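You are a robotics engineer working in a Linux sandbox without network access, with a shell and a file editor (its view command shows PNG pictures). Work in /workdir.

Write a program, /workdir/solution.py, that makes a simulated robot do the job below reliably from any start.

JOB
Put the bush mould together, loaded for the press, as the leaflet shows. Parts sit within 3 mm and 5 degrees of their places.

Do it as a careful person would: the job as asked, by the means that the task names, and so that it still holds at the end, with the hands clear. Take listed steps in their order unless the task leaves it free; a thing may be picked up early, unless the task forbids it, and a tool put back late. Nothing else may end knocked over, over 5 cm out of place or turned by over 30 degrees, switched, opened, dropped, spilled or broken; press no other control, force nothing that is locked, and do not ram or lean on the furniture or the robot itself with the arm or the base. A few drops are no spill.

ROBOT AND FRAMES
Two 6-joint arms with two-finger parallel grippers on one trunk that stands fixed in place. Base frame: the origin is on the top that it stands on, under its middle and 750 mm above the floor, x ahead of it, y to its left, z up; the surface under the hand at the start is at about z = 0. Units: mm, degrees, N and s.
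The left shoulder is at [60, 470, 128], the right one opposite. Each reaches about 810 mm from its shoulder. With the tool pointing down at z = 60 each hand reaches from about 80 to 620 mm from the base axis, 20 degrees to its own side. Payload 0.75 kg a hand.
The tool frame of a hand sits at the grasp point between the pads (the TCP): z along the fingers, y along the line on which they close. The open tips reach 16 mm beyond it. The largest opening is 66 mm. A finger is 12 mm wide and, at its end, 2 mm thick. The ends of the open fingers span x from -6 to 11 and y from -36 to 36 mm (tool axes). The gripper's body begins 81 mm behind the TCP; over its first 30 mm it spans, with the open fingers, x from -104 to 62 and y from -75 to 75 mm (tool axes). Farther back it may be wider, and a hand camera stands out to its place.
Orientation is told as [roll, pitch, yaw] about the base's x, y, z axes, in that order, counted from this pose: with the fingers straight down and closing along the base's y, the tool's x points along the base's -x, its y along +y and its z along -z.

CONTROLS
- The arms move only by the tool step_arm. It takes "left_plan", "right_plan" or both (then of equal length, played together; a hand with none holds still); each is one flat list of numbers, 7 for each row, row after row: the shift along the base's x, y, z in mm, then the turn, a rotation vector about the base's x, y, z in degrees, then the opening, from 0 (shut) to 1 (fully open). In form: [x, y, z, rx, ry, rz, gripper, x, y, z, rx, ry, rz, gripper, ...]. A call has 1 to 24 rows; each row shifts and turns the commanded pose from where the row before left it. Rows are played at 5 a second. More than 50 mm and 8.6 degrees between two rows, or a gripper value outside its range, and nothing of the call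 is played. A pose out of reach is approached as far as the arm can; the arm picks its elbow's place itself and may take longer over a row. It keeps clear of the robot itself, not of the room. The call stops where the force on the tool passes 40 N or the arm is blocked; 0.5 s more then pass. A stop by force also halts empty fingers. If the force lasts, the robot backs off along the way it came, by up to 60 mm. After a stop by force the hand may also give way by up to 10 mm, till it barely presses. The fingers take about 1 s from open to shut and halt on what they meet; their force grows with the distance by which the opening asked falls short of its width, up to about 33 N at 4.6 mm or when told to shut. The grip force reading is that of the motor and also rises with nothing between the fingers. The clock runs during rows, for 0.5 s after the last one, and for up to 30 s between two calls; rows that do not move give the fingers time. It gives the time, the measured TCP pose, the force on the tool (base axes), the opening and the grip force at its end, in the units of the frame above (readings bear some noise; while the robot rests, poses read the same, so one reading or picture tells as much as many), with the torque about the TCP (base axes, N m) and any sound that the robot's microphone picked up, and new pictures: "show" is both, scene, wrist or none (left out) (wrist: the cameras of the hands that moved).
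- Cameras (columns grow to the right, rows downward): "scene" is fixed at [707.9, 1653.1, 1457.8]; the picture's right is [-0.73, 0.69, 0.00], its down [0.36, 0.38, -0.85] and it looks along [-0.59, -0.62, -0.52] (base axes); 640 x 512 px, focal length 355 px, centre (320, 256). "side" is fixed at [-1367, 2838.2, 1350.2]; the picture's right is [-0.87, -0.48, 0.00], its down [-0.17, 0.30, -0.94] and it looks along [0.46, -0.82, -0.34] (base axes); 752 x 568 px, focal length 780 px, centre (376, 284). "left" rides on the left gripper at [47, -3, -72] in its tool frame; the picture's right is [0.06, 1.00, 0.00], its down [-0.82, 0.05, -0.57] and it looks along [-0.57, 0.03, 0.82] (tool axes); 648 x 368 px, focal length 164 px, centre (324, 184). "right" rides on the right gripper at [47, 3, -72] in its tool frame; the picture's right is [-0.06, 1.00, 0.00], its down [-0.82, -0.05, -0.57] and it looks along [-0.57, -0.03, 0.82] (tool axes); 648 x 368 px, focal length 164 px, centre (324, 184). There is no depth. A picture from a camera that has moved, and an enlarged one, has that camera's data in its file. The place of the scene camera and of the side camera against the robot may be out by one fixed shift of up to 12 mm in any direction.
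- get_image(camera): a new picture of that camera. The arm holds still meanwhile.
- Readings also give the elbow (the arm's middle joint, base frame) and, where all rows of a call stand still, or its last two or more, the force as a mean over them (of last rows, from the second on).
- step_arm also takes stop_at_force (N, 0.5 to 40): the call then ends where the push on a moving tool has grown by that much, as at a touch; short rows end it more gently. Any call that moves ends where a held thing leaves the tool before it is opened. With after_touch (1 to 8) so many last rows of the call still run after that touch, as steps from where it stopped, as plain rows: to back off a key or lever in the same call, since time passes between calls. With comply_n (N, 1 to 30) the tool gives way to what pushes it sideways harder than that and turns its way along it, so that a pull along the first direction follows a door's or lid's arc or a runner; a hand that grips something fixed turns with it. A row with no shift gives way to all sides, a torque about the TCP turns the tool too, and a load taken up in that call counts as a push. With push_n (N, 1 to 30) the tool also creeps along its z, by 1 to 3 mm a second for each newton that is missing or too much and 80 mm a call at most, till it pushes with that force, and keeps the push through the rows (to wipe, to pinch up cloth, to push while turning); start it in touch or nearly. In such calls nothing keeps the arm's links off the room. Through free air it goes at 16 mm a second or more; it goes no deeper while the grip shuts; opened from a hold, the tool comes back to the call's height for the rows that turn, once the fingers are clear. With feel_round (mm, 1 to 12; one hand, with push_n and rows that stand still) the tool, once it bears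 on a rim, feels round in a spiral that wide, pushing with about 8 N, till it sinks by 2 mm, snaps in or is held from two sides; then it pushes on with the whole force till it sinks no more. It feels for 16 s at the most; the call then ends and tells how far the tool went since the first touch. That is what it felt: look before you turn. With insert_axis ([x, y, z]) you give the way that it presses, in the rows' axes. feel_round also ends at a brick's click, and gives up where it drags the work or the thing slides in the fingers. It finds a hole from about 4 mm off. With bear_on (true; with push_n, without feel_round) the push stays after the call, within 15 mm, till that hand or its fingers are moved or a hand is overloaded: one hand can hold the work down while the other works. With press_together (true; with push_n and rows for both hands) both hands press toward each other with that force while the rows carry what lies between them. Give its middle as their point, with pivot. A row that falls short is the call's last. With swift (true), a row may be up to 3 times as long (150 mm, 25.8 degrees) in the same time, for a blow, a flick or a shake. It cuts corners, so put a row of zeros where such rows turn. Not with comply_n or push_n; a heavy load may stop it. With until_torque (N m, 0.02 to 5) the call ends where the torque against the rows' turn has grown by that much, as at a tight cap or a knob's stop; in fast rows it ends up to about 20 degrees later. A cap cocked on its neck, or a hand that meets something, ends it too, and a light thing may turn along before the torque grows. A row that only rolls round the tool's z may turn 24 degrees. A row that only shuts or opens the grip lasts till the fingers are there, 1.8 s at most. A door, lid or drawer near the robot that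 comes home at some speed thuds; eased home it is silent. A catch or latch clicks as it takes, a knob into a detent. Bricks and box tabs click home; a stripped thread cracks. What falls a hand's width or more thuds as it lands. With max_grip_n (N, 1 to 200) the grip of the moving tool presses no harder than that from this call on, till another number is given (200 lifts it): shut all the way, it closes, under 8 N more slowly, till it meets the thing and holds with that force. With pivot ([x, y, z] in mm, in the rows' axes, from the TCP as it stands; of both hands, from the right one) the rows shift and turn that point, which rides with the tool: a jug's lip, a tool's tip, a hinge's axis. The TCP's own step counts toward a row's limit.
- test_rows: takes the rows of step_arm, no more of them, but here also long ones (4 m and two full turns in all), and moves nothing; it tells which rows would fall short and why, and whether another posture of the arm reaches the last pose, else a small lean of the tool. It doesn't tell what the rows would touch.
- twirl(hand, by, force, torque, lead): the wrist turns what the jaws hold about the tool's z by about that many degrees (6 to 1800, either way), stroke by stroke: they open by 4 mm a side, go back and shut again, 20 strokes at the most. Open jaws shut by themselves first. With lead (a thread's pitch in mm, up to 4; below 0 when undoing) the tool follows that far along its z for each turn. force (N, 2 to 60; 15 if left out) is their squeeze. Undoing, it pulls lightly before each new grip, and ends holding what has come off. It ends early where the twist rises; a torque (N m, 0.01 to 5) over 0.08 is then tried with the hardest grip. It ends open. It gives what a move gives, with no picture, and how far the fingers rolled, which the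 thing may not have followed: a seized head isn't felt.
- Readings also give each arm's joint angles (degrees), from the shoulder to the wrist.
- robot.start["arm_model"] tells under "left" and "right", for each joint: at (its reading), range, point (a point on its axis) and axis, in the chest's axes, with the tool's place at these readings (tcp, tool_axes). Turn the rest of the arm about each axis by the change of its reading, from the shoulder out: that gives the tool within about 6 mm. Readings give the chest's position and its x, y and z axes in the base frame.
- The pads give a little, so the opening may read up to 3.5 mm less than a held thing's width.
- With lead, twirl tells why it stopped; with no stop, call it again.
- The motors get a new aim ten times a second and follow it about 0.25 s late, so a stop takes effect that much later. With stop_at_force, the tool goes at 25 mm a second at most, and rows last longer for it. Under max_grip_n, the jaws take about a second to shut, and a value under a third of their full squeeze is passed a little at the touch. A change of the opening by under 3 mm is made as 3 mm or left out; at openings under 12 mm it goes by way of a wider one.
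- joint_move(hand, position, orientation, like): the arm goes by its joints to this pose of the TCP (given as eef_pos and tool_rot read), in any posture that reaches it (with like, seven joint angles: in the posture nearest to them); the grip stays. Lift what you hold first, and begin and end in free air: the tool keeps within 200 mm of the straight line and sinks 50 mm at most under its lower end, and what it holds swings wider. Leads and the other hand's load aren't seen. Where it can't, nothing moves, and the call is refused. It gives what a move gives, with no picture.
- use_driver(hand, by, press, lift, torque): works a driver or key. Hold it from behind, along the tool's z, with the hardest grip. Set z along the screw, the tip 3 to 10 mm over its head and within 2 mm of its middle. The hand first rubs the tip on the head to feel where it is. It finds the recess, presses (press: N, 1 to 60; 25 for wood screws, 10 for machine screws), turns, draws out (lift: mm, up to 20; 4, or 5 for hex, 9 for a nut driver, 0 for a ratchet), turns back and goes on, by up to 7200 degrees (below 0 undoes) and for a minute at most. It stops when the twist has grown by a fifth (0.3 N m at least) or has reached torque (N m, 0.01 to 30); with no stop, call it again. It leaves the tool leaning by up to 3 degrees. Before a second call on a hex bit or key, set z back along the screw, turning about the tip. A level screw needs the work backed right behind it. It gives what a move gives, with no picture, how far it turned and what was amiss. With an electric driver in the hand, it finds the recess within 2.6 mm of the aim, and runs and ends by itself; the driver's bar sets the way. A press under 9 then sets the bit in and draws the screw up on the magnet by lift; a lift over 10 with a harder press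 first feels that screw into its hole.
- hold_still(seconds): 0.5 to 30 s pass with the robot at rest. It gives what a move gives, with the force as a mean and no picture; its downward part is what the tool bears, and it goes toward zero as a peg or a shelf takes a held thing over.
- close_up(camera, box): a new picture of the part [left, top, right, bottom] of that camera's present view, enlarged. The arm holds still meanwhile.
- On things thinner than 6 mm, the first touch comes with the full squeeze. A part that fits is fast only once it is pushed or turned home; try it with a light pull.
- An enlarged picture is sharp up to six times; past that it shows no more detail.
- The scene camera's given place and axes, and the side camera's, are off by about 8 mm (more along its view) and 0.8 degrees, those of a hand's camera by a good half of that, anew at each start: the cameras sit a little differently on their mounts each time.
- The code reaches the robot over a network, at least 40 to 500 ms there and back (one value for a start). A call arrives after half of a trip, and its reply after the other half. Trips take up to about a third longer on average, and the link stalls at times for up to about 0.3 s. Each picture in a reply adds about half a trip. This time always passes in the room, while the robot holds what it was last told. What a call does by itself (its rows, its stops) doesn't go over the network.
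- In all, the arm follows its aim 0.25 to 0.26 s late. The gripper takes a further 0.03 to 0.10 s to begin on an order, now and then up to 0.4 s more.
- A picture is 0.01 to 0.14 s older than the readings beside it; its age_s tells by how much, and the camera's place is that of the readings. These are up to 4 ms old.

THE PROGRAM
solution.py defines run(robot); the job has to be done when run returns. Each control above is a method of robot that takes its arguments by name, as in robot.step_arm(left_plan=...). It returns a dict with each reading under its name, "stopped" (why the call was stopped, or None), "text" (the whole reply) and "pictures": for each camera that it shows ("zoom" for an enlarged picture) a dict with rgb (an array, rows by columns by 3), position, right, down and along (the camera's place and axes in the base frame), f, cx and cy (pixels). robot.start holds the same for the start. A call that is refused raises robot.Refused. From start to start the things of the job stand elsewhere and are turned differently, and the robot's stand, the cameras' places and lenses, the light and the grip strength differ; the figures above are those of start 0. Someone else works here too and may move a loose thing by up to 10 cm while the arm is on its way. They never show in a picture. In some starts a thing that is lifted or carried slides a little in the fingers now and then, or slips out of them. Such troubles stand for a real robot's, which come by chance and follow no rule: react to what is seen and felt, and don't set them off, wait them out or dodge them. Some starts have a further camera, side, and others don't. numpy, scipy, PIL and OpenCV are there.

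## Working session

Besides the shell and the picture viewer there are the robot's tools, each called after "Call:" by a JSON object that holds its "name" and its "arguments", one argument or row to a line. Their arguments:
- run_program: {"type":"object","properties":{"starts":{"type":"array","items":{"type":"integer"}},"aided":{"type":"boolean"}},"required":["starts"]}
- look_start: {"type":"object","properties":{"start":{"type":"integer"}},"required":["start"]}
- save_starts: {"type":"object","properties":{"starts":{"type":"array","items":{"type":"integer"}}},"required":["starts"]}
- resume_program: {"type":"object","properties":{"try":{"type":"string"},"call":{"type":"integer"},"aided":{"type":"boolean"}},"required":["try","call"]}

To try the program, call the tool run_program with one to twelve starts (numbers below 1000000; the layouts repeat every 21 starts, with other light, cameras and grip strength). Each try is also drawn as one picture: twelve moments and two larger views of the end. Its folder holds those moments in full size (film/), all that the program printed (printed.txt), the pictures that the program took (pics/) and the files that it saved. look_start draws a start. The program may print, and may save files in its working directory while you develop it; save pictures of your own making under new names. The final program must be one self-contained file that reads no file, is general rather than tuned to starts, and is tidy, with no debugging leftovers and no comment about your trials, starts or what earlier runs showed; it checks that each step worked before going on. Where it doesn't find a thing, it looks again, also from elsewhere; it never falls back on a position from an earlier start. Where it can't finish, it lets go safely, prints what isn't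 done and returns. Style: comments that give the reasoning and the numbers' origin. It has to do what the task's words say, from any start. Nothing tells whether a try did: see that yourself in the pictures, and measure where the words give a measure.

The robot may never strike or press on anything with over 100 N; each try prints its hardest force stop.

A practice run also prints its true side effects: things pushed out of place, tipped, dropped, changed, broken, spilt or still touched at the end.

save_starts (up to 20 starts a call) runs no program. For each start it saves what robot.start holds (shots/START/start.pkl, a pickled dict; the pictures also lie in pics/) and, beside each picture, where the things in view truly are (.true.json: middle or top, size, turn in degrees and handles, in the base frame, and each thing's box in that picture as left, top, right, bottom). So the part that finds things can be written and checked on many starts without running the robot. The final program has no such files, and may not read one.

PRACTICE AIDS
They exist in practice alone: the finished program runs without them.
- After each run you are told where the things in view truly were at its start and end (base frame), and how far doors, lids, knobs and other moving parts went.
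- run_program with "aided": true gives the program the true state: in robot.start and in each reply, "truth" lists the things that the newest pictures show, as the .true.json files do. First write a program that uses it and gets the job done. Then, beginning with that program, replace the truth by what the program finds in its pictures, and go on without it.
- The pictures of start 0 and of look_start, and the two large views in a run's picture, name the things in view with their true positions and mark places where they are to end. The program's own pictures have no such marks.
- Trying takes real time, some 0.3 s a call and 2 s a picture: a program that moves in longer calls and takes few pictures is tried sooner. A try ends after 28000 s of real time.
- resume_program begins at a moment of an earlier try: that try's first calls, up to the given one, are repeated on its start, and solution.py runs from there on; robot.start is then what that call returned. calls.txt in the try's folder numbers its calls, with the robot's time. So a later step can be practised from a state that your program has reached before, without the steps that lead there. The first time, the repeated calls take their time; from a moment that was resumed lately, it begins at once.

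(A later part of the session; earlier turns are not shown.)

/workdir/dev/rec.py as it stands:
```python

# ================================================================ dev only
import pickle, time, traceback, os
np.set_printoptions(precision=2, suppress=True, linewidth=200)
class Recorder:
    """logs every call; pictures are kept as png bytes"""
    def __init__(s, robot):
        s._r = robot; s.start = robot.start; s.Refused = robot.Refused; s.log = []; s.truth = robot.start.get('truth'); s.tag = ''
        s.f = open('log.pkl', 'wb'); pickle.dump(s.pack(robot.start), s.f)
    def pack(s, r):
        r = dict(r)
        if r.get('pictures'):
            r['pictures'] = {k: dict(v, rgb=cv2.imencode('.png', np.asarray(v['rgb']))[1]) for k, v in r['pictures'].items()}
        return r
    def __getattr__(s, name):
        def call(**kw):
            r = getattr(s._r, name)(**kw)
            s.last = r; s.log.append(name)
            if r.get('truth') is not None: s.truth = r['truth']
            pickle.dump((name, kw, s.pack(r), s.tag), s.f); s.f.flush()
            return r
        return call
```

```bash
cd /workdir && ls -la . src dev tools runs && wc -l src/*.py dev/*.py && cat build.sh
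```

```text
.:
total 88
drwxr-xr-x  9 agent agent  4096 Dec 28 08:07 .
drwxr-xr-x 22 root  root   4096 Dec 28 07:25 ..
-rwxr-xr-x  1 agent agent   291 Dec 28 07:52 build.sh
drwxr-xr-x  2 agent agent  4096 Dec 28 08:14 dev
drwxr-xr-x  2 agent agent  4096 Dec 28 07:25 pics
drwxr-xr-x 19 agent agent  4096 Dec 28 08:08 runs
drwxr-xr-x 22 agent agent  4096 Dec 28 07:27 shots
-rw-r--r--  1 agent agent 46957 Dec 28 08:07 solution.py
drwxr-xr-x  2 agent agent  4096 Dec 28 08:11 src
drwxr-xr-x  3 agent agent  4096 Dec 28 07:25 start0
drwxr-xr-x  2 agent agent  4096 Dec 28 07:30 tools

dev:
total 188
drwxr-xr-x 2 agent agent  4096 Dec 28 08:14 .
drwxr-xr-x 9 agent agent  4096 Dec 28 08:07 ..
-rw-r--r-- 1 agent agent 45933 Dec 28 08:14 _all.py
-rw-r--r-- 1 agent agent  1395 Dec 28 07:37 an1.py
-rw-r--r-- 1 agent agent  1446 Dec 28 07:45 an10.py
-rw-r--r-- 1 agent agent   997 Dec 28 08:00 an11.py
-rw-r--r-- 1 agent agent  1118 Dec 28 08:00 an12.py
-rw-r--r-- 1 agent agent  1128 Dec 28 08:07 an13.py
-rw-r--r-- 1 agent agent   635 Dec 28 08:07 an14.py
-rw-r--r-- 1 agent agent   845 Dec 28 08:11 an15.py
-rw-r--r-- 1 agent agent  2689 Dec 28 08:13 an16.py
-rw-r--r-- 1 agent agent   582 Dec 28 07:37 an2.py
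-rw-r--r-- 1 agent agent  1061 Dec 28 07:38 an3.py
-rw-r--r-- 1 agent agent  1072 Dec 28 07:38 an4.py
-rw-r--r-- 1 agent agent  2744 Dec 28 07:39 an5.py
-rw-r--r-- 1 agent agent  1554 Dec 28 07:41 an6.py
-rw-r--r-- 1 agent agent  1388 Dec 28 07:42 an7.py
-rw-r--r-- 1 agent agent  1053 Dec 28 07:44 an8.py
-rw-r--r-- 1 agent agent  2474 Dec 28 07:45 an9.py
-rw-r--r-- 1 agent agent   632 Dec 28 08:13 cal_008_start0.pkl
-rw-r--r-- 1 agent agent   632 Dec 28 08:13 cal_008_start2.pkl
-rw-r--r-- 1 agent agent   632 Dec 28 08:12 cal_010_start12.pkl
-rw-r--r-- 1 agent agent   632 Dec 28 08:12 cal_010_start5.pkl
-rw-r--r-- 1 agent agent   632 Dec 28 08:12 cal_010_start7.pkl
-rw-r--r-- 1 agent agent  2518 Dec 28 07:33 exp_head.py
-rw-r--r-- 1 agent agent  2960 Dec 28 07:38 fit0.py
-rw-r--r-- 1 agent agent   791 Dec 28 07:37 lib0.py
-rw-r--r-- 1 agent agent  3930 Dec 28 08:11 offline.py
-rw-r--r-- 1 agent agent  1012 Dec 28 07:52 rec.py
-rw-r--r-- 1 agent agent   321 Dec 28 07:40 show.py
-rw-r--r-- 1 agent agent  1825 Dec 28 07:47 t1.py
-rw-r--r-- 1 agent agent   711 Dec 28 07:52 t2.py
-rw-r--r-- 1 agent agent  1918 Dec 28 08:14 t3.py
-rw-r--r-- 1 agent agent  1830 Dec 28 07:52 tail_collect.py
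-rw-r--r-- 1 agent agent  1131 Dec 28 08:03 tail_move.py
-rw-r--r-- 1 agent agent   624 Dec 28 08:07 tail_noise.py

runs:
total 76
drwxr-xr-x 19 agent agent 4096 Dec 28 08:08 .
drwxr-xr-x  9 agent agent 4096 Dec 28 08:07 ..
drwxr-xr-x  4 agent agent 4096 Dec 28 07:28 002_start0
drwxr-xr-x  4 agent agent 4096 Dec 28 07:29 003_start0
drwxr-xr-x  4 agent agent 4096 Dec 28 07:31 004_start0
drwxr-xr-x  4 agent agent 4096 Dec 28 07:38 005_start1
drwxr-xr-x  4 agent agent 4096 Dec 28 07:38 005_start3
drwxr-xr-x  4 agent agent 4096 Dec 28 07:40 006_start1
drwxr-xr-x  4 agent agent 4096 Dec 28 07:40 006_start3
drwxr-xr-x  4 agent agent 4096 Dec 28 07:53 007_start0
drwxr-xr-x  4 agent agent 4096 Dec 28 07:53 007_start2
drwxr-xr-x  4 agent agent 4096 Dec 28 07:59 008_start0
drwxr-xr-x  4 agent agent 4096 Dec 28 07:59 008_start2
drwxr-xr-x  4 agent agent 4096 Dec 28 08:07 009_start0
drwxr-xr-x  4 agent agent 4096 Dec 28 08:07 009_start2
drwxr-xr-x  4 agent agent 4096 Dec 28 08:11 010_start12
drwxr-xr-x  4 agent agent 4096 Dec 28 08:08 010_start3
drwxr-xr-x  4 agent agent 4096 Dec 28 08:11 010_start5
drwxr-xr-x  4 agent agent 4096 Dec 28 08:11 010_start7

src:
total 68
drwxr-xr-x 2 agent agent  4096 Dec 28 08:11 .
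drwxr-xr-x 9 agent agent  4096 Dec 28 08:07 ..
-rw-r--r-- 1 agent agent   262 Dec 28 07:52 00_head.py
-rw-r--r-- 1 agent agent  9986 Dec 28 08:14 10_geom.py
-rw-r--r-- 1 agent agent  1927 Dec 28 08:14 15_parts.py
-rw-r--r-- 1 agent agent 11135 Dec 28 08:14 20_vision.py
-rw-r--r-- 1 agent agent 14354 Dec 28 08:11 30_arm.py
-rw-r--r-- 1 agent agent  2745 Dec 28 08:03 35_room.py
-rw-r--r-- 1 agent agent  5524 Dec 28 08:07 40_bench.py

tools:
total 16
drwxr-xr-x 2 agent agent 4096 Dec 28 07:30 .
drwxr-xr-x 9 agent agent 4096 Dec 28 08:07 ..
-rw-r--r-- 1 agent agent 1677 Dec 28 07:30 lay.py
-rw-r--r-- 1 agent agent  774 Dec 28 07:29 mont.py
    10 src/00_head.py
   241 src/10_geom.py
    50 src/15_parts.py
   207 src/20_vision.py
   281 src/30_arm.py
    63 src/35_room.py
   108 src/40_bench.py
   960 dev/_all.py
    31 dev/an1.py
    23 dev/an10.py
    19 dev/an11.py
    19 dev/an12.py
    21 dev/an13.py
    13 dev/an14.py
    14 dev/an15.py
    35 dev/an16.py
    13 dev/an2.py
    20 dev/an3.py
    20 dev/an4.py
    46 dev/an5.py
    27 dev/an6.py
    24 dev/an7.py
    17 dev/an8.py
    41 dev/an9.py
    46 dev/exp_head.py
    62 dev/fit0.py
    18 dev/lib0.py
    75 dev/offline.py
    22 dev/rec.py
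     6 dev/show.py
    32 dev/t1.py
    13 dev/t2.py
    29 dev/t3.py
    28 dev/tail_collect.py
    21 dev/tail_move.py
    14 dev/tail_noise.py
  2669 total
#!/bin/bash
# build.sh            -> final solution ; build.sh TAIL -> dev build
cd /workdir
if [ -z "$1" ]; then cat src/[0-9]*.py > solution.py; else cat src/[0-9]*.py dev/rec.py dev/tail_$1.py > solution.py; fi
python3 -m py_compile solution.py && rm -rf __pycache__ && wc -l solution.py
```

```bash
cd /workdir && cat src/00_head.py src/10_geom.py src/15_parts.py
```

```text
"""Put the bush mould together as its leaflet shows."""
import itertools

import cv2
import numpy as np
from scipy.fft import fft2, ifft2
from scipy.optimize import least_squares
from scipy.spatial import ConvexHull
from scipy.spatial.transform import Rotation

# ---------------------------------------------------------------- poses (4 x 4, mm, radians)

DEG = np.pi / 180
UP = np.array([0.0, 0.0, 1.0])
FINGERS_DOWN = np.diag([-1.0, 1.0, -1.0])


class Trouble(Exception):
    """A step didn't work; the message says what was seen or felt."""


def turn(vector):
    return cv2.Rodrigues(np.array(vector, float))[0]


def pose(R=np.eye(3), p=(0, 0, 0)):
    T = np.eye(4)
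    T[:3, :3], T[:3, 3] = R, p
    return T


def flat(x, y, z=0.0, yaw=0.0):
    return pose(turn(yaw * UP), (x, y, z))


def inverse(T):
    return pose(T[:3, :3].T, -T[:3, :3].T @ T[:3, 3])


def apply(T, points):
    return np.asarray(points, float) @ T[:3, :3].T + T[:3, 3]


def nudge(T, x):
    """T turned about its own origin by x[:3] and shifted by x[3:], both in the outer axes."""
    return pose(turn(x[:3]) @ T[:3, :3], T[:3, 3] + x[3:])


def shifted(T, shift):
    return pose(T[:3, :3], T[:3, 3] + shift)


def gap(A, B):
    """The nudge that takes B to A."""
    R = Rotation.from_matrix(A[:3, :3] @ B[:3, :3].T)
    return np.r_[R.as_rotvec(), A[:3, 3] - B[:3, 3]]


def norm(v):
    return float(np.linalg.norm(v))


def unit(v):
    return v / np.maximum(np.linalg.norm(v, axis=-1, keepdims=True), 1e-9)


def yaw_of(T):
    return np.arctan2(T[1, 0], T[0, 0])


def tilt_of(T):
    """Angle between a body's z and the vertical, whichever end is up."""
    return np.arccos(min(1.0, abs(T[2, 2])))


def wrap(angle, period=2 * np.pi):
    return (angle + period / 2) % period - period / 2


def attitude(yaw, lean):
    """Tool axes: the camera looks towards `yaw`, and the fingers lean that way by `lean`."""
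    return turn(yaw * UP) @ turn([0, -lean, 0]) @ FINGERS_DOWN


# ---------------------------------------------------------------- shapes

class Solid:
    """A convex body as half spaces: for lines of sight and for clearances."""

    def __init__(self, corners):
        self.corners = np.array(corners, float)
        hull = ConvexHull(self.corners)
        planes = np.unique(hull.equations.round(4), axis=0)
        self.normals, self.offsets = planes[:, :3], planes[:, 3]
        # Points every 7 mm along the hull's edges: nothing here is thin enough to slip between.
        pairs = {pair for face in hull.simplices for pair in itertools.combinations(sorted(face), 2)}
        self.points = np.unique(np.vstack([np.linspace(a, b, int(norm(b - a) / 7) + 2)
                                           for a, b in self.corners[list(pairs)]]).round(1), axis=0)
        self.middle = (self.corners.min(0) + self.corners.max(0)) / 2
        self.radius = np.linalg.norm(self.corners - self.middle, axis=1).max()

    def distance(self, points):
        """Never more than the true distance; negative inside."""
        return (points @ self.normals.T + self.offsets).max(-1)

    def hides(self, eye, points, grow):
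        start = self.normals @ eye + self.offsets - grow
        slope = (points - eye) @ self.normals.T
        with np.errstate(divide="ignore", invalid="ignore"):
            t = -start / slope
        enter = np.where(slope < 0, t, 0).max(-1)
        leave = np.where(slope >= 0, t, 1).min(-1)
        # A ray counts as free over its last 2 mm, where things rest on each other.
        return enter < np.minimum(leave, 1 - 2 / np.linalg.norm(points - eye, axis=-1))


def cuboid(xs, ys, zs):
    return Solid(list(itertools.product(xs, ys, zs)))


class Shape:
    """What a thing shows as edges in a picture, sampled about every `pitch` mm.

    A sample is a point, the edge's direction there and the outward normals of the two faces
    that meet; it is in view when either face is. Rounded edges move with the eye.
    """

    def __init__(self, pitch):
        self.pitch = pitch
        self.sharp, self.rounded = np.zeros((0, 4, 3)), np.zeros((0, 5, 3))
        self.solids = []

    def _along(self, a, b, *more):
        a, b = np.array(a, float), np.array(b, float)
        count = max(3, int(norm(b - a) / self.pitch))
        points = a + (np.arange(count)[:, None] + 0.5) / count * (b - a)
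        return np.stack(np.broadcast_arrays(points, unit(b - a), *map(np.array, more)), 1)

    def line(self, a, b, face, other):
        self.sharp = np.vstack([self.sharp, self._along(a, b, face, other)])

    def fillet(self, a, b, radius, face=(0, 0, 0), other=(0, 0, 0)):
        """A rounded edge round the axis a-b; without faces, both sides of a barrel."""
        for side in (radius, -radius):
            self.rounded = np.vstack([self.rounded, self._along(a, b, face, other, (side, 0, 0))])

    def ring(self, centre, radius, slope=0.0, other=0.0):
        """A level circle between faces whose normals lie `slope` and `other` out from +z."""
        count = int(np.clip(2 * np.pi * radius / self.pitch, 16, 60))
        a = np.arange(count) * 2 * np.pi / count
        out = np.c_[np.cos(a), np.sin(a), 0 * a]
        faces = [np.sin(s) * out + np.cos(s) * UP for s in (slope, other)]
        self.sharp = np.vstack([self.sharp, np.stack(
            [np.array(centre) + radius * out, np.cross(UP, out), *faces], 1)])

    def box(self, length, width, low, high, foot=True):
        corners = np.array([(1, 1, 0), (1, -1, 0), (-1, -1, 0), (-1, 1, 0)]) * [length / 2, width / 2, 0]
        faces = np.array([(1, 0, 0), (0, -1, 0), (-1, 0, 0), (0, 1, 0)], float)
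        for i in range(4):
            a, b = corners[i], corners[(i + 1) % 4]
            self.line(a + high * UP, b + high * UP, UP, faces[i])
            self.line(a + low * UP, a + high * UP, faces[i], faces[i - 1])
            if foot:
                self.line(a + low * UP, b + low * UP, -UP, faces[i])
        self.solids.append(cuboid((-length / 2, length / 2), (-width / 2, width / 2), (low, high)))

    def edges(self, eye):
        """Points and directions of the edges that face `eye` (in the thing's own frame)."""
        s, r = self.sharp, self.rounded
        sight = unit(eye - s[:, 0])
        facing = np.maximum((sight * s[:, 2]).sum(1), (sight * s[:, 3]).sum(1)) > 0.05
        out = unit(np.cross(r[:, 1], eye - r[:, 0])) * np.sign(r[:, 4, :1])
        radius = np.abs(r[:, 4, :1])
        # Seen from a finite distance the outline lies a little towards the eye.
        across = np.cross(np.cross(r[:, 1], eye - r[:, 0]), r[:, 1])
        out = unit(out + radius * across / ((across ** 2).sum(1, keepdims=True) + 1e-9))
        outline = np.minimum((out * r[:, 2]).sum(1), (out * r[:, 3]).sum(1)) >= 0
        return (np.vstack([s[facing, 0], (r[:, 0] + radius * out)[outline]]),
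                np.vstack([s[facing, 1], r[outline, 1]]))

    def corners(self):
        return np.vstack([solid.corners for solid in self.solids] or [self.sharp[:, 0]])


def turned_shape(diameter, length, chamfer, bore=None):
    """A pin or sleeve along z about its middle, the same at both ends."""
    shape, r, h = Shape(max(1.0, length / 40)), diameter / 2, length / 2
    for end, slopes in ((1, (0, 45 * DEG, 90 * DEG)), (-1, (180 * DEG, 135 * DEG, 90 * DEG))):
        shape.ring((0, 0, end * h), r - chamfer, slopes[0], slopes[1])
        shape.ring((0, 0, end * (h - chamfer)), r, slopes[1], slopes[2])
        if bore:
            shape.ring((0, 0, end * h), bore / 2 + chamfer, slopes[0], slopes[0])
            shape.ring((0, 0, end * (h - chamfer)), bore / 2, slopes[0], slopes[0])
    shape.fillet((0, 0, chamfer - h), (0, 0, h - chamfer), r)
    shape.solids.append(Solid([(r * np.cos(a), r * np.sin(a), z)
                               for a in np.arange(12) * 30 * DEG for z in (-h, h)]))
    return shape


def plate_shape(length, width, low, high, holes):
    shape = Shape(3.0)
    shape.box(length, width, low, high)
    shape.pitch = 1.8
    for x, diameter in holes:
        shape.ring((x, 0, high), diameter / 2)
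    return shape


def slab_shape(size, radius):
    """A block with rounded edges, about its middle."""
    shape, half = Shape(1.5), np.array(size) / 2
    for i, j, k in ((0, 1, 2), (1, 2, 0), (2, 0, 1)):
        for a, b in itertools.product((-1, 1), repeat=2):
            along, face, other = np.eye(3)[i], a * np.eye(3)[j], b * np.eye(3)[k]
            middle, reach = (face + other) * (half - radius), along * (half - radius)
            shape.fillet(middle - reach, middle + reach, radius, face, other)
    shape.solids.append(cuboid(*zip(-half, half)))
    return shape


# ---------------------------------------------------------------- the gripper, in the tool frame

MAX_OPENING = 66.0
TIP = np.array([2.9, 0.0, 14.9])    # middle between the fingertips, triangulated from pictures
# A finger's sections as (z, half width, inner y, outer y), y counted from its tip's inner face;
# measured in side views taken by the other hand.
FINGER_SECTIONS = np.array([(16, 6, 0, 2.5), (-4, 12, 1, 11), (-24, 20, 2.5, 21),
                            (-44, 29, 3.5, 25), (-58, 29, 4, 25), (-75, 21, 4, 25)])
FINGER = Solid([(TIP[0] + side * half, y, z) for z, half, inner, outer in FINGER_SECTIONS
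                for side in (-1, 1) for y in (inner, outer)])
# Behind the fingers: their rail, the camera, the housing opposite it and the wrist.
HAND = [cuboid((-35, 25), (-75, 75), (-105, -72)), cuboid((25, 62), (-15, 15), (-110, -65)),
        cuboid((-104, -35), (-25, 25), (-135, -81)), cuboid((-45, 45), (-50, 50), (-240, -105))]


def finger_frames(opening):
    """Where FINGER sits in the tool frame, and its mirror image."""
    return [pose(np.diag([1.0, side, 1.0]), (0, side * opening / 2, 0)) for side in (1, -1)]


def fingertips_shape(opening):
    """The outline of both fingertips as the hand's own camera sees it."""
    shape = Shape(1.0)
    outline = np.array([(-10.66, 2.31, -10), (-2.12, 0, 14.9), (7.92, 0, 14.9),
                        (7.92, 1.52, 14.9), (12.83, 12.71, -10)])
    for frame in finger_frames(opening):
        points = apply(frame, outline)
        for i in (0, 1, 3):
            shape.line(points[i], points[i + 1], -UP, -UP)
    return shape


# ---------------------------------------------------------------- the kit

class Kind:
    """A sort of part. Its frame is at its middle, z up as it sits in the mould."""

    def __init__(self, name, shape, bite=0.0, is_round=False):
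        self.name, self.shape, self.bite, self.is_round = name, shape, bite, is_round
        self.length, self.width, self.height = np.ptp(shape.corners(), axis=0)
        self.rest = flat(0, 0, self.height / 2)


class Body:
    def __init__(self, kind, T):
        self.kind, self.shape, self.T = kind, kind.shape, T


GUIDE_X, CORE_X, CHARGE_X = (86, -86), (47, 0, -47), (27, -27)
HOLE_DEPTH, POT_DEPTH, POT = 14.0, 14.0, (110.0, 37.0)


def holes(xs, diameter):
    return [(x, diameter) for x in xs]


def pot_plate_shape():
    shape = plate_shape(204, 56, -10, 10, holes(GUIDE_X, 17.4))
    rim = np.array([(1, 1, 1), (1, -1, 1), (-1, -1, 1), (-1, 1, 1)]) * (POT[0] / 2, POT[1] / 2, 10)
    for i in range(4):
        shape.line(rim[i - 1], rim[i], UP, UP)
    return shape


def plunger_plate_shape():
    shape = plate_shape(204, 56, 1, 11, holes(GUIDE_X, 17.4))
    shape.solids.append(cuboid((-54, 54), (-16, 16), (-11, 1)))
    return shape


BASE = Kind("mould base", plate_shape(220, 90, -12, 12, holes(GUIDE_X, 16.9) + holes(CORE_X, 12.9)))
BLOCK = Kind("pin block", plate_shape(250, 48, -10, 10, []))
GUIDE_PIN = Kind("guide pin", turned_shape(16, 87, 2.5), 20, True)
CORE_PIN = Kind("core pin", turned_shape(12, 40.5, 1.5), 16, True)
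TUBE = Kind("inner tube", turned_shape(19, 24, 0.65, 12.6), 14, True)
SHELL = Kind("outer shell", turned_shape(36, 24, 0.85, 30.3), 9, True)
CAVITY_PLATE = Kind("cavity plate", plate_shape(204, 56, -12, 12, holes(GUIDE_X, 17.4) + holes(CORE_X, 37.4)), 18)
POT_PLATE = Kind("pot plate", pot_plate_shape(), 16)
PLUNGER_PLATE = Kind("plunger plate", plunger_plate_shape(), 14)
CHARGE = Kind("rubber charge", slab_shape((52, 29, 12), 3), 8)
```

```bash
cd /workdir && cat src/20_vision.py
```

```text
# ---------------------------------------------------------------- pictures

WIDTH, HEIGHT, FOCAL = 648, 368, 163.5      # a hand camera's whole picture
FAINT = 2.5     # grey levels a pixel: an edge this steep counts half (grain is about 0.7)


class View:
    """One picture with the arm's state. Its camera pose follows the arm's calibration."""

    def __init__(self, arm, picture):
        self.arm, self.q, self.opening = arm, arm.q.copy(), arm.opening
        self.f, self.centre = picture["f"], np.array([picture["cx"], picture["cy"]]) - 0.5
        self.rgb = np.asarray(picture["rgb"])
        self.smooth = cv2.GaussianBlur(self.rgb.astype(np.float32), (0, 0), 0.7)
        self.update()
        # Which pixels show no finger, with room for the camera's place being a little off.
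        self.free = np.ones((HEIGHT, WIDTH), np.uint8)
        for frame in finger_frames(self.opening):
            outline = self.project(apply(self.tool @ frame, FINGER.points[FINGER.points[:, 2] > -50]))
            cv2.fillConvexPoly(self.free, cv2.convexHull(outline.astype(np.int32)), 0)
        self.free = cv2.erode(self.free, np.ones((int(self.f / 50) + 3,) * 2))
        self.table = np.percentile(self.smooth[::8, ::8].reshape(-1, 3), 75, axis=0) + 1

    def update(self):
        self.tool = self.arm.tool(self.q)
        self.camera = self.tool @ self.arm.mount

    def pixels(self, local):
        return local[..., :2] / np.maximum(local[..., 2:], 1.0) * self.f + self.centre

    def project(self, points):
        return self.pixels(apply(inverse(self.camera), points))

    def scale(self, points):
        """Pixels to a millimetre at these points."""
        return self.f / np.maximum((points - self.camera[:3, 3]) @ self.camera[:3, 2], 20)

    def ground(self, uv, height):
        """Where the rays through these pixels meet a level plane (3 m off, near the horizon)."""
        rays = unit(np.c_[(uv - self.centre) / self.f, np.ones(len(uv))]) @ self.camera[:3, :3].T
        return self.camera[:2, 3] + rays[:, :2] * (height - self.camera[2, 3]) / np.minimum(rays[:, 2:], -0.08)

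    def covers(self, points):
        local = apply(inverse(self.camera), points)
        uv = self.pixels(local)
        return local[:, 2].max() > 20 and (uv.max(0) > 0).all() and (uv.min(0) < (WIDTH, HEIGHT)).all()

    def sees(self, points, others=()):
        """Which points lie in the picture and behind neither a finger nor one of `others`."""
        uv, eye = self.project(points), self.camera[:3, 3]
        free = ((uv > 2) & (uv < (WIDTH - 3, HEIGHT - 3))).all(-1)
        blockers = [(FINGER, self.tool @ frame, 0.3) for frame in finger_frames(self.opening)]
        blockers += [(solid, body.T, 0.3) for body in others for solid in body.shape.solids]
        for solid, T, grow in blockers:
            back = inverse(T)
            free[free] = ~solid.hides(apply(back, eye), apply(back, points[free]), grow)
        return free

    def samples(self, shape, T, others):
        """The edge points of a shape at T that show here, and their normals in the picture."""
        points, along = shape.edges(apply(inverse(T), self.camera[:3, 3]))
        points, along = apply(T, points), along @ T[:3, :3].T
        if others is not None:
            seen = self.sees(points, others)
            points, along = points[seen], along[seen]
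        uv = self.project(points)
        normals = unit(self.project(points + 0.1 * along) - uv)[:, ::-1] * (1, -1)
        return points, uv, normals

    def tints(self, shape, T, others):
        """Colours within a shape's outline, as shares of the table's (most of any picture)."""
        solid = shape.solids[0]
        points = apply(T, solid.middle + 0.7 * (solid.points - solid.middle))
        points = points[self.sees(points, others)]
        return lookup(self.smooth, self.project(points)[None])[0] / self.table if len(points) else np.zeros((0, 3))

    def edge_peaks(self, uv, normals, reach):
        """Along each normal: the sub-pixel offsets of the edges and how much each counts."""
        steps = np.arange(-reach - 2, reach + 3)[None, :, None]
        profile = sum(lookup(self.smooth, (uv + k * normals[:, ::-1] * (1, -1))[:, None]
                             + steps * normals[:, None]) for k in (-1.5, 0, 1.5)) / 3
        slope = np.sqrt(((profile[:, 2:] - profile[:, :-2]) ** 2).mean(2)) / 2
        a, b, c = slope[:, :-2], slope[:, 1:-1], slope[:, 2:]
        peak = (b >= a) & (b > c)
        offsets = np.arange(-reach, reach + 1) + peak * 0.5 * (a - c) / np.minimum(a - 2 * b + c, -1e-6)
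        # Sharpening puts weaker echoes beside an edge; they count by their share of it.
        echo = b / np.maximum(cv2.dilate(slope, np.ones((1, 7)))[:, 1:-1], 1e-3)
        return offsets, peak * echo * b ** 2 / (b ** 2 + FAINT ** 2)


def lookup(image, uv):
    uv = uv.astype(np.float32)
    return cv2.remap(image, uv[..., 0], uv[..., 1], cv2.INTER_LINEAR, borderMode=cv2.BORDER_REPLICATE)


class Match:
    """A shape's pose in pictures: `score` is the share of its `count` edge points found."""

    def __init__(self, T, score=0.0, count=0, information=None):
        self.T, self.score, self.count, self.information = T, score, count, information

    def merit(self):
        return self.score * self.count / (self.count + 20)


def fit(shape, T, views, spread, reach=2.0, slop=0.25, others=(), prior=None):
    """Pull a shape from T onto the edges in `views`.

    Each sample is drawn to the edges within `reach` mm, then to ever nearer ones, down to
    `slop` mm or a pixel. `spread` is how far the pose may be from `prior` (T if none is given),
    as a nudge.
    """
    prior = T if prior is None else prior
    stiffness = np.diag(1 / np.square(spread)) if np.ndim(spread) == 1 else np.linalg.inv(spread)
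    views = [view for view in views if view.covers(apply(T, shape.corners()))]
    if not views:
        return Match(T)
    scale = np.median([view.scale(T[:3, 3]) for view in views])
    first, last = max(1.0, reach * scale), max(1.0, slop * scale)
    for width in np.r_[np.geomspace(max(first, last), last, int(np.log(first / last + 1) / 0.45) + 2), last]:
        rows = []
        for view in views:
            points, uv, normals = view.samples(shape, T, others)
            if len(points):
                local = apply(inverse(view.camera), points)
                pull = np.c_[normals, -(normals * local[:, :2]).sum(1) / local[:, 2]]
                pull = view.f / local[:, 2:] * pull @ view.camera[:3, :3].T
                rows.append((np.c_[np.cross(points - T[:3, 3], pull), pull],
                             *view.edge_peaks(uv, normals, int(2.5 * width) + 1)))
        if not rows:
            return Match(T)
        J, offsets, strength = (np.vstack(column) for column in zip(*rows))
        x, back = np.zeros(6), gap(prior, T)
        for _ in range(3):
            w = strength * np.exp(-0.5 * ((offsets - (J @ x)[:, None]) / width) ** 2)
            total = w.sum(1)
            # Neighbouring samples share their errors, so four count as one reading.
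            weighted = J.T * (total / (total + 0.2)) / (4 * width ** 2)
            information = weighted @ J
            x = np.linalg.solve(information + stiffness,
                                weighted @ ((w * offsets).sum(1) / (total + 1e-9)) + stiffness @ back)
        T = nudge(T, x)
    return Match(T, float(w.max(1).mean()), len(J), information)


def best(matches):
    """The best of some matches; one that rests on few edge points counts for less."""
    return max(matches, key=Match.merit, default=Match(np.eye(4)))


def edge_map(views, height, low, size, step):
    """The views' edges laid on a level plane, where only those at its height coincide.

    Each is a complex number with twice the gradient's angle, so dark on light is the same as
    light on dark, and a length that saturates at 1, so faint edges count as much as strong ones.
    """
    total, weight = np.zeros(size[::-1], np.complex64), np.full(size[::-1], 1e-3, np.float32)
    for view in views:
        outline = (view.ground(np.array([(0, 0), (WIDTH, 0), (0, HEIGHT), (WIDTH, HEIGHT)]), height) - low) / step
        (x0, y0), (x1, y1) = (np.clip(v, 0, size).astype(int) for v in (outline.min(0), outline.max(0)))
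        if min(x1 - x0, y1 - y0) < 5:
            continue
        x, y = np.meshgrid(low[0] + step * np.arange(x0, x1), low[1] + step * np.arange(y0, y1))
        grid = np.dstack([x, y, np.full_like(x, height)])
        uv, scale = view.project(grid), view.scale(grid)
        blur = 0.7 * step * np.median(scale)
        image = lookup(cv2.GaussianBlur(view.smooth, (0, 0), blur) if blur > 0.8 else view.smooth, uv)
        gx, gy = (cv2.Sobel(image, cv2.CV_32F, i, 1 - i, scale=1 / 8) for i in (1, 0))
        # Near and steep views tell more than far and slanting ones.
        share = cv2.remap(view.free, *np.moveaxis(uv.astype(np.float32), 2, 0), cv2.INTER_NEAREST)
        share = share * (scale * np.abs(unit(grid - view.camera[:3, 3])[..., 2]) ** 2) ** 2
        field = (gx * gx - gy * gy + 2j * gx * gy).mean(2) / ((gx * gx + gy * gy).mean(2) + FAINT ** 2)
        total[y0:y1, x0:x1] += share * field
        weight[y0:y1, x0:x1] += share
    return total / weight


def candidates(shape, rest, yaws, views, low, high, count):
    """Likely poses of a shape that lies as `rest`, between the corners `low` and `high`: where
    its outline from above best covers the views' edges. `yaws` is the angle it may be turned by."""
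    points, along = shape.edges(apply(inverse(rest), (0, 0, 1e4)))
    points, along = apply(rest, points), along @ rest[:3, :3].T
    level = np.abs(along[:, 2]) < 0.1
    top = level & (points[:, 2] > points[level, 2].max() - 3)
    points, along = points[top], along[top]
    place, normal = points[:, 0] + 1j * points[:, 1], along[:, 1] - 1j * along[:, 0]
    radius = np.abs(place).max()
    step = max(0.8, radius / 45)
    low = np.array(low, float) - radius
    size = np.array([cv2.getOptimalDFTSize(int(v)) for v in (np.array(high) + radius - low) / step])
    spectrum = fft2(edge_map(views, points[:, 2].mean(), low, size, step))
    scores, turns = np.zeros(size[::-1], np.float32), np.zeros(size[::-1])
    # From one turn to the next the outline's far end moves by two cells.
    for yaw in np.arange(0, yaws + 1e-6, 2 * step / radius):
        cells = place * np.exp(1j * yaw) / step
        template = np.zeros(size[::-1], np.complex64)
        np.add.at(template, (np.rint(cells.imag).astype(int), np.rint(cells.real).astype(int)),
                  (normal * np.exp(1j * yaw)) ** 2 / len(place))
        score = ifft2(spectrum * fft2(template).conj()).real
        turns[score > scores] = yaw
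        scores = np.maximum(scores, score)
    rim = int(radius / step)
    peaks = scores >= np.maximum(cv2.dilate(scores, np.ones((9, 9))), 0.12)
    rows, columns = np.array(np.nonzero(peaks[rim:-rim, rim:-rim])) + rim
    return [flat(*(low + step * np.array([columns[i], rows[i]])), 0, turns[rows[i], columns[i]]) @ rest
            for i in np.argsort(-scores[rows, columns])[:count]]
```

```bash
cd /workdir && cat src/30_arm.py
```

```text
# ---------------------------------------------------------------- an arm

JOINTS = [0, 1, 3, 4, 5, 6]         # the third of the seven readings is a dummy
# Half the band in which each joint stays put by friction (measured with 2 mm steps).
FRICTION = np.array([0.14, 0.65, 0.38, 0.15, 0.15, 0.13]) * DEG
SAG = np.array([0, -0.7, -0.37, 0, 0, 0]) * DEG
# How far off the readings may be: six joint zeros, the camera's mount, the arm's foot.
ERROR_SPREAD = np.r_[np.array([1, 1, 1, 3, 2, 2]) * DEG, [0.4 * DEG] * 3, [4.0] * 3,
                     [0.3 * DEG] * 3, 3.0, 3.0, 1.0]
# Joint ranges clear of the postures in which a small step of the tool is a large one of the
# joints: the arm stretched or folded, the wrist straight or over the shoulder.
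EASY = np.array([(-60, -58, 16, -100, 20, -180), (150, 180, 152, 100, 180, 180)])
REST = 1        # rows without a shift that end a move, as the arm follows 0.25 s late


class Arm:
    """One arm: where its tool truly is, and moves that allow for its joints' friction."""

    def __init__(self, robot, name):
        self.robot, self.name = robot, name
        self.side = 1 if name == "left" else -1
        start, model = robot.start, robot.start["arm_model"][name]
        chest = pose(np.array(start["chest axes"]).T, start["chest position"])
        self.axes = unit(np.array(model["axis"])[JOINTS] @ chest[:3, :3].T)
        self.points = apply(chest, np.array(model["point"])[JOINTS])
        self.zero = np.array(model["at"])[JOINTS] * DEG
        low, high = np.array(model["range"])[JOINTS].T
        self.limits = np.array([np.maximum(low + 4, EASY[0]), np.minimum(high - 4, EASY[1])]) * DEG
        u, _, v = np.linalg.svd(np.array(model["tool_axes"]).T)
        self.home = chest @ pose(u @ v, model["tcp"])
        self.shoulder = self.points[1]
        self.read(start)
        picture = start["pictures"][name]
        u, _, v = np.linalg.svd(np.array([picture[k] for k in ("right", "down", "along")]).T)
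        self.told_mount = inverse(self.home) @ pose(u @ v, picture["position"])
        self.set_errors(np.zeros(18))
        self.aim = None
        self.grip = MAX_OPENING
        # Command minus reading for each joint: the band's middle and half width, learnt on the way.
        self.band = np.c_[SAG, FRICTION]
        self.doubt = np.array([np.diag([0.7 * DEG, 0.3 * h]) ** 2 for h in FRICTION])
        self.heading = np.zeros(6)

    # -- kinematics

    def chain(self, q):
        """The tool pose that joint readings q stand for, and its Jacobian as nudges."""
        R, t, axes, points = np.eye(3), np.zeros(3), [], []
        for axis, point, angle in zip(self.axes, self.points, q - self.zero):
            axes.append(R @ axis)
            points.append(R @ point + t)
            R = R @ turn(axis * angle)
            t = points[-1] - R @ point
        T = pose(R, t) @ self.home
        return T, np.c_[axes, np.cross(axes, T[:3, 3] - points)].T

    def set_errors(self, errors):
        self.errors = errors
        self.mount = nudge(self.told_mount, errors[6:12])
        foot = pose(p=self.points[0])
        self.foot = nudge(foot, errors[12:]) @ inverse(foot)

    def tool(self, q=None):
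        """Where the tool truly is at readings q (now, if none are given)."""
        return self.foot @ self.chain((self.q if q is None else q) + self.errors[:6])[0]

    def solve(self, T, seed=None):
        """The readings at which the tool truly is at T, or None if it can't get there."""
        goal = inverse(self.foot) @ T
        q = self.rough(goal) if seed is None else seed + self.errors[:6]
        if q is None:
            return None
        for _ in range(12):
            now, J = self.chain(q)
            miss = gap(goal, now)
            if norm(miss[3:]) < 0.02 and norm(miss[:3]) < 1e-4:
                q = q - self.errors[:6]
                return q if self.slack(q) > 0 else None
            q = q + np.clip(np.linalg.lstsq(J, miss, rcond=None)[0], -0.5, 0.5)
        return None

    def wrist_distance(self, T):
        return norm(apply(T, apply(inverse(self.home), self.points[4])) - self.shoulder)

    def rough(self, T):
        """Elbow-up joint angles for T in closed form, taking the links' offsets as small."""
        wrist = apply(T, apply(inverse(self.home), self.points[4])) - self.shoulder
        upper, fore = self.points[2] - self.shoulder, self.points[4] - self.points[2]
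        a, b, c = norm(upper), norm(fore), norm(wrist)
        if not 0.25 * (a + b) < c < a + b - 1:
            return None

        def rise(v):
            return np.arctan2(v[2], norm(v[:2]))

        lift = rise(wrist) + np.arccos((a * a + c * c - b * b) / (2 * a * c))
        bend = np.arccos((c * c - a * a - b * b) / (2 * a * b))
        q = self.zero.copy()
        q[0] += self.axes[0, 2] * wrap(np.arctan2(wrist[1], wrist[0]) - np.arctan2(fore[1], fore[0]))
        q[1] -= lift - np.arctan2(upper[2], upper[:2] @ unit(fore[:2]))
        q[2] += bend - np.arccos(unit(upper) @ unit(fore))
        for _ in range(6):
            now, J = self.chain(q)
            q[3:] += np.clip(np.linalg.lstsq(J[:3, 3:], gap(T, now)[:3], rcond=None)[0], -0.8, 0.8)
        q[5] = wrap(q[5])
        return q

    def slack(self, q):
        """Degrees left to the nearest of the limits that this program keeps to."""
        return np.minimum(q - self.limits[0], self.limits[1] - q).min() / DEG

    # -- moves

    def read(self, reply):
        """Joint angles from a reply: the angles (0.04 degrees of noise) and the pose (0.15 mm)."""
        name = self.name
        q = np.array(reply[name + "_joint angles"])[JOINTS] * DEG
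        R = Rotation.from_euler("xyz", reply[name + "_tool_rot"], degrees=True).as_matrix()
        T, J = self.chain(q)
        weights = 1 / np.r_[[0.04 * DEG] * 3, [0.15] * 3] ** 2
        miss = gap(pose(R @ FINGERS_DOWN, reply[name + "_eef_pos"]), T)
        self.q = q + np.linalg.solve(J.T * weights @ J + np.eye(6) / (0.04 * DEG) ** 2, J.T * weights @ miss)
        self.opening = reply[name + "_opening"]
        self.force = np.array(reply[name + "_contact_force"])

    def play(self, aims, rest=REST, **options):
        """Send commanded poses as rows; tells why the robot stopped, if it did."""
        rows, aim = [], self.aim
        for new in list(aims) + [aims[-1] if len(aims) else aim] * rest:
            step = gap(new, aim)
            parts = int(max(norm(step[3:]) / 48, norm(step[:3]) / (8.3 * DEG))) + 1
            rows += [np.r_[step[3:] / parts, step[:3] / parts / DEG, self.grip / MAX_OPENING]] * parts
            aim = new
        for i in range(0, len(rows), 24):
            reply = self.robot.step_arm(**{self.name + "_plan": np.ravel(rows[i:i + 24]).tolist()}, **options)
            self.read(reply)
            if reply["stopped"]:
                self.aim = self.chain(self.q)[0]
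                self.doubt[:, 0, 0] += (0.5 * DEG) ** 2
                return reply["stopped"]
        self.aim = aim
        return None

    def follow(self, path, rest=REST, free=True, **options):
        """Take the joints through the readings in `path`, a row each.

        A joint trails its command by the edge of its friction band, so the command leads by
        that much in the direction in which the joint has to go. After a move through `free`
        air, what the joints still trail by corrects the bands.
        """
        begin, last, aims = self.q.copy(), self.q, []
        for q in path:
            moving = np.abs(q - last) > 0.02 * DEG
            self.heading = np.where(moving, np.sign(q - last), self.heading)
            last = np.where(moving, q, last)
            command = q + self.band[:, 0] + self.heading * self.band[:, 1]
            aims.append(self.chain(command)[0])
        stopped = self.play(aims, rest, **options)
        if free and not stopped:
            self.learn(command - self.q, np.abs(self.q - begin).max())
        return stopped

    def learn(self, lag, travel):
        """A Kalman step for each joint's band; the bands drift with the posture."""
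        drift = 0.07 * DEG + min(0.02 * travel, 0.3 * DEG)
        for j in range(6):
            P = self.doubt[j] + np.diag([drift, 0.4 * drift]) ** 2
            H = np.array([1.0, self.heading[j]])
            gain = P @ H / (H @ P @ H + (0.05 * DEG) ** 2)
            self.band[j] += gain * (lag[j] - H @ self.band[j])
            self.doubt[j] = P - np.outer(gain, H @ P)
        self.band[:, 1] = np.clip(self.band[:, 1], 0.3 * FRICTION, 2 * FRICTION)

    def timed(self, corners, pace, start=None):
        """Rows along straight joint moves through `corners`: at most `pace` mm or pace / 5
        degrees of the tool to a row, easing in and out."""
        corners = np.array([self.q if start is None else start] + list(corners))
        steps = [gap(self.tool(b), self.tool(a)) for a, b in zip(corners, corners[1:])]
        turns = np.abs(np.diff(corners, axis=0)).max(1) / DEG
        marks = np.r_[0, np.cumsum([max(norm(s[3:]), 5 * t, 1e-6) for s, t in zip(steps, turns)])]
        count = int(marks[-1] / pace) + 3
        speed = np.minimum(1, np.minimum(np.arange(count) + 1, count - np.arange(count) - 0.5) / 2.5)
        at = np.cumsum(speed) / speed.sum() * marks[-1]
        return np.array([np.interp(at, marks, column) for column in corners.T]).T

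    def straight(self, T, start=None, step=6.0):
        """Readings along a straight line of the tool to T, or None if it leaves the reach."""
        q = self.q if start is None else start
        begin, path = self.tool(q), []
        way = gap(T, begin)
        count = int(max(norm(way[3:]), 200 * norm(way[:3])) / step) + 1
        for i in range(1, count + 1):
            q = self.solve(nudge(begin, way * i / count), q)
            if q is None:
                return None
            path.append(q)
        return path

    def approach(self, T, onward):
        """Bring the tool to T to a few tenths of a millimetre, ready to go on by `onward`.

        Every joint arrives from one side, the one that it will keep, with a halt on the way:
        what it trails by at the halt is what it will trail by at T and beyond.
        """
        goal = self.solve(T, self.q)
        beyond = None if goal is None else self.solve(shifted(T, 6 * unit(onward)), goal)
        if beyond is None:
            raise Trouble("a pose is out of the %s arm's reach" % self.name)
        ahead = beyond - goal
        side = np.where(np.abs(ahead) > 0.03 * DEG, np.sign(ahead), np.where(goal > self.q, 1, -1))
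        run_up = side * np.maximum(np.abs(ahead), 0.25 * DEG)
        self.follow(np.vstack([self.timed([goal - 2.2 * run_up], 14), goal - np.outer((1.7, 1.3, 1.1, 1), run_up)]))
        self.follow(goal - np.outer((0.55, 0.25, 0.08, 0), run_up))
        return gap(T, self.tool())

    def reset_aim(self):
        """Rows shift a commanded pose that no reading tells. After a joint move it is known."""
        self.aim = self.chain(self.q + self.band[:, 0])[0]
        angles = Rotation.from_matrix(self.aim[:3, :3] @ FINGERS_DOWN).as_euler("xyz", degrees=True)
        self.read(self.robot.joint_move(hand=self.name, position=self.aim[:3, 3].tolist(), orientation=angles.tolist(),
                                        like=np.insert(self.q / DEG, 2, 0).tolist()))

    def set_grip(self, opening, rest=0, **options):
        """A row that only works the fingers lasts until they are there."""
        self.grip = float(np.clip(opening, 0, MAX_OPENING))
        return self.play([self.aim], rest, **options)

    # -- pictures

    def picture(self, points=None, margin=12.0):
        """A picture enlarged on `points` and `margin` mm round them (six times at the most)."""
        if points is None:
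            return View(self, self.robot.get_image(camera=self.name)["pictures"][self.name])
        local = apply(inverse(self.tool() @ self.mount), points)
        depth = np.maximum(local[:, 2:], 20)
        uv, edge = local[:, :2] / depth * FOCAL + (WIDTH / 2, HEIGHT / 2), margin * FOCAL / depth
        size = np.array([WIDTH, HEIGHT])
        low, high = np.clip((uv - edge).min(0), 0, size), np.clip((uv + edge).max(0), 0, size)
        half = max(1 / 6, ((high - low) / size).max()) * size / 2
        return self.enlarged(np.clip((low + high) / 2, half, size - half), half)

    def enlarged(self, middle, half):
        box = [int(round(v)) for v in np.r_[middle - half, middle + half]]
        return View(self, self.robot.close_up(camera=self.name, box=box)["pictures"]["zoom"])


def calibrate(arms, sightings, fingertips, base):
    """Fit both arms' errors and the base's pose to what the cameras saw.

    `sightings` are (view, match) of the mould base and `fingertips` the same of the hands' own
    fingers; each match holds its pose and information relative to the camera.
    """
    def residuals(x):
        for i, arm in enumerate(arms):
            arm.set_errors(x[18 * i:18 * i + 18] * ERROR_SPREAD)
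        T = flat(x[36], x[37], base[2, 3], x[38] / 100)
        out = [x[:36]]
        out += [root @ gap(inverse(view.arm.tool(view.q) @ view.arm.mount) @ T, seen)
                for view, seen, root in sightings]
        out += [root @ gap(inverse(view.arm.mount), seen) for view, seen, root in fingertips]
        return np.concatenate(out)

    start = np.r_[np.concatenate([arm.errors / ERROR_SPREAD for arm in arms]), base[:2, 3], 100 * yaw_of(base)]
    result = least_squares(residuals, start, loss="soft_l1", f_scale=2.5, max_nfev=12)
    misfit = residuals(result.x)[36:].reshape(-1, 6)
    return flat(result.x[36], result.x[37], base[2, 3], result.x[38] / 100), np.linalg.norm(misfit, axis=1)


def sighting(view, match):
    """A match relative to its camera, with the root of its information for `calibrate`.

    The readings' own noise (0.2 mm, 0.05 degrees) limits what one picture can tell.
    """
    to_camera = np.kron(np.eye(2), view.camera[:3, :3].T)
    lever = np.eye(6)
    lever[3:, :3] = np.cross(np.eye(3), match.T[:3, 3] - view.camera[:3, 3]).T
    noise = lever @ np.diag(np.r_[[0.05 * DEG] * 3, [0.2] * 3] ** 2) @ lever.T
    covariance = np.linalg.inv(match.information + 1e-6 * np.eye(6)) + noise
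    root = np.linalg.cholesky(np.linalg.inv(to_camera @ covariance @ to_camera.T)).T
    return view, inverse(view.camera) @ match.T, root
```

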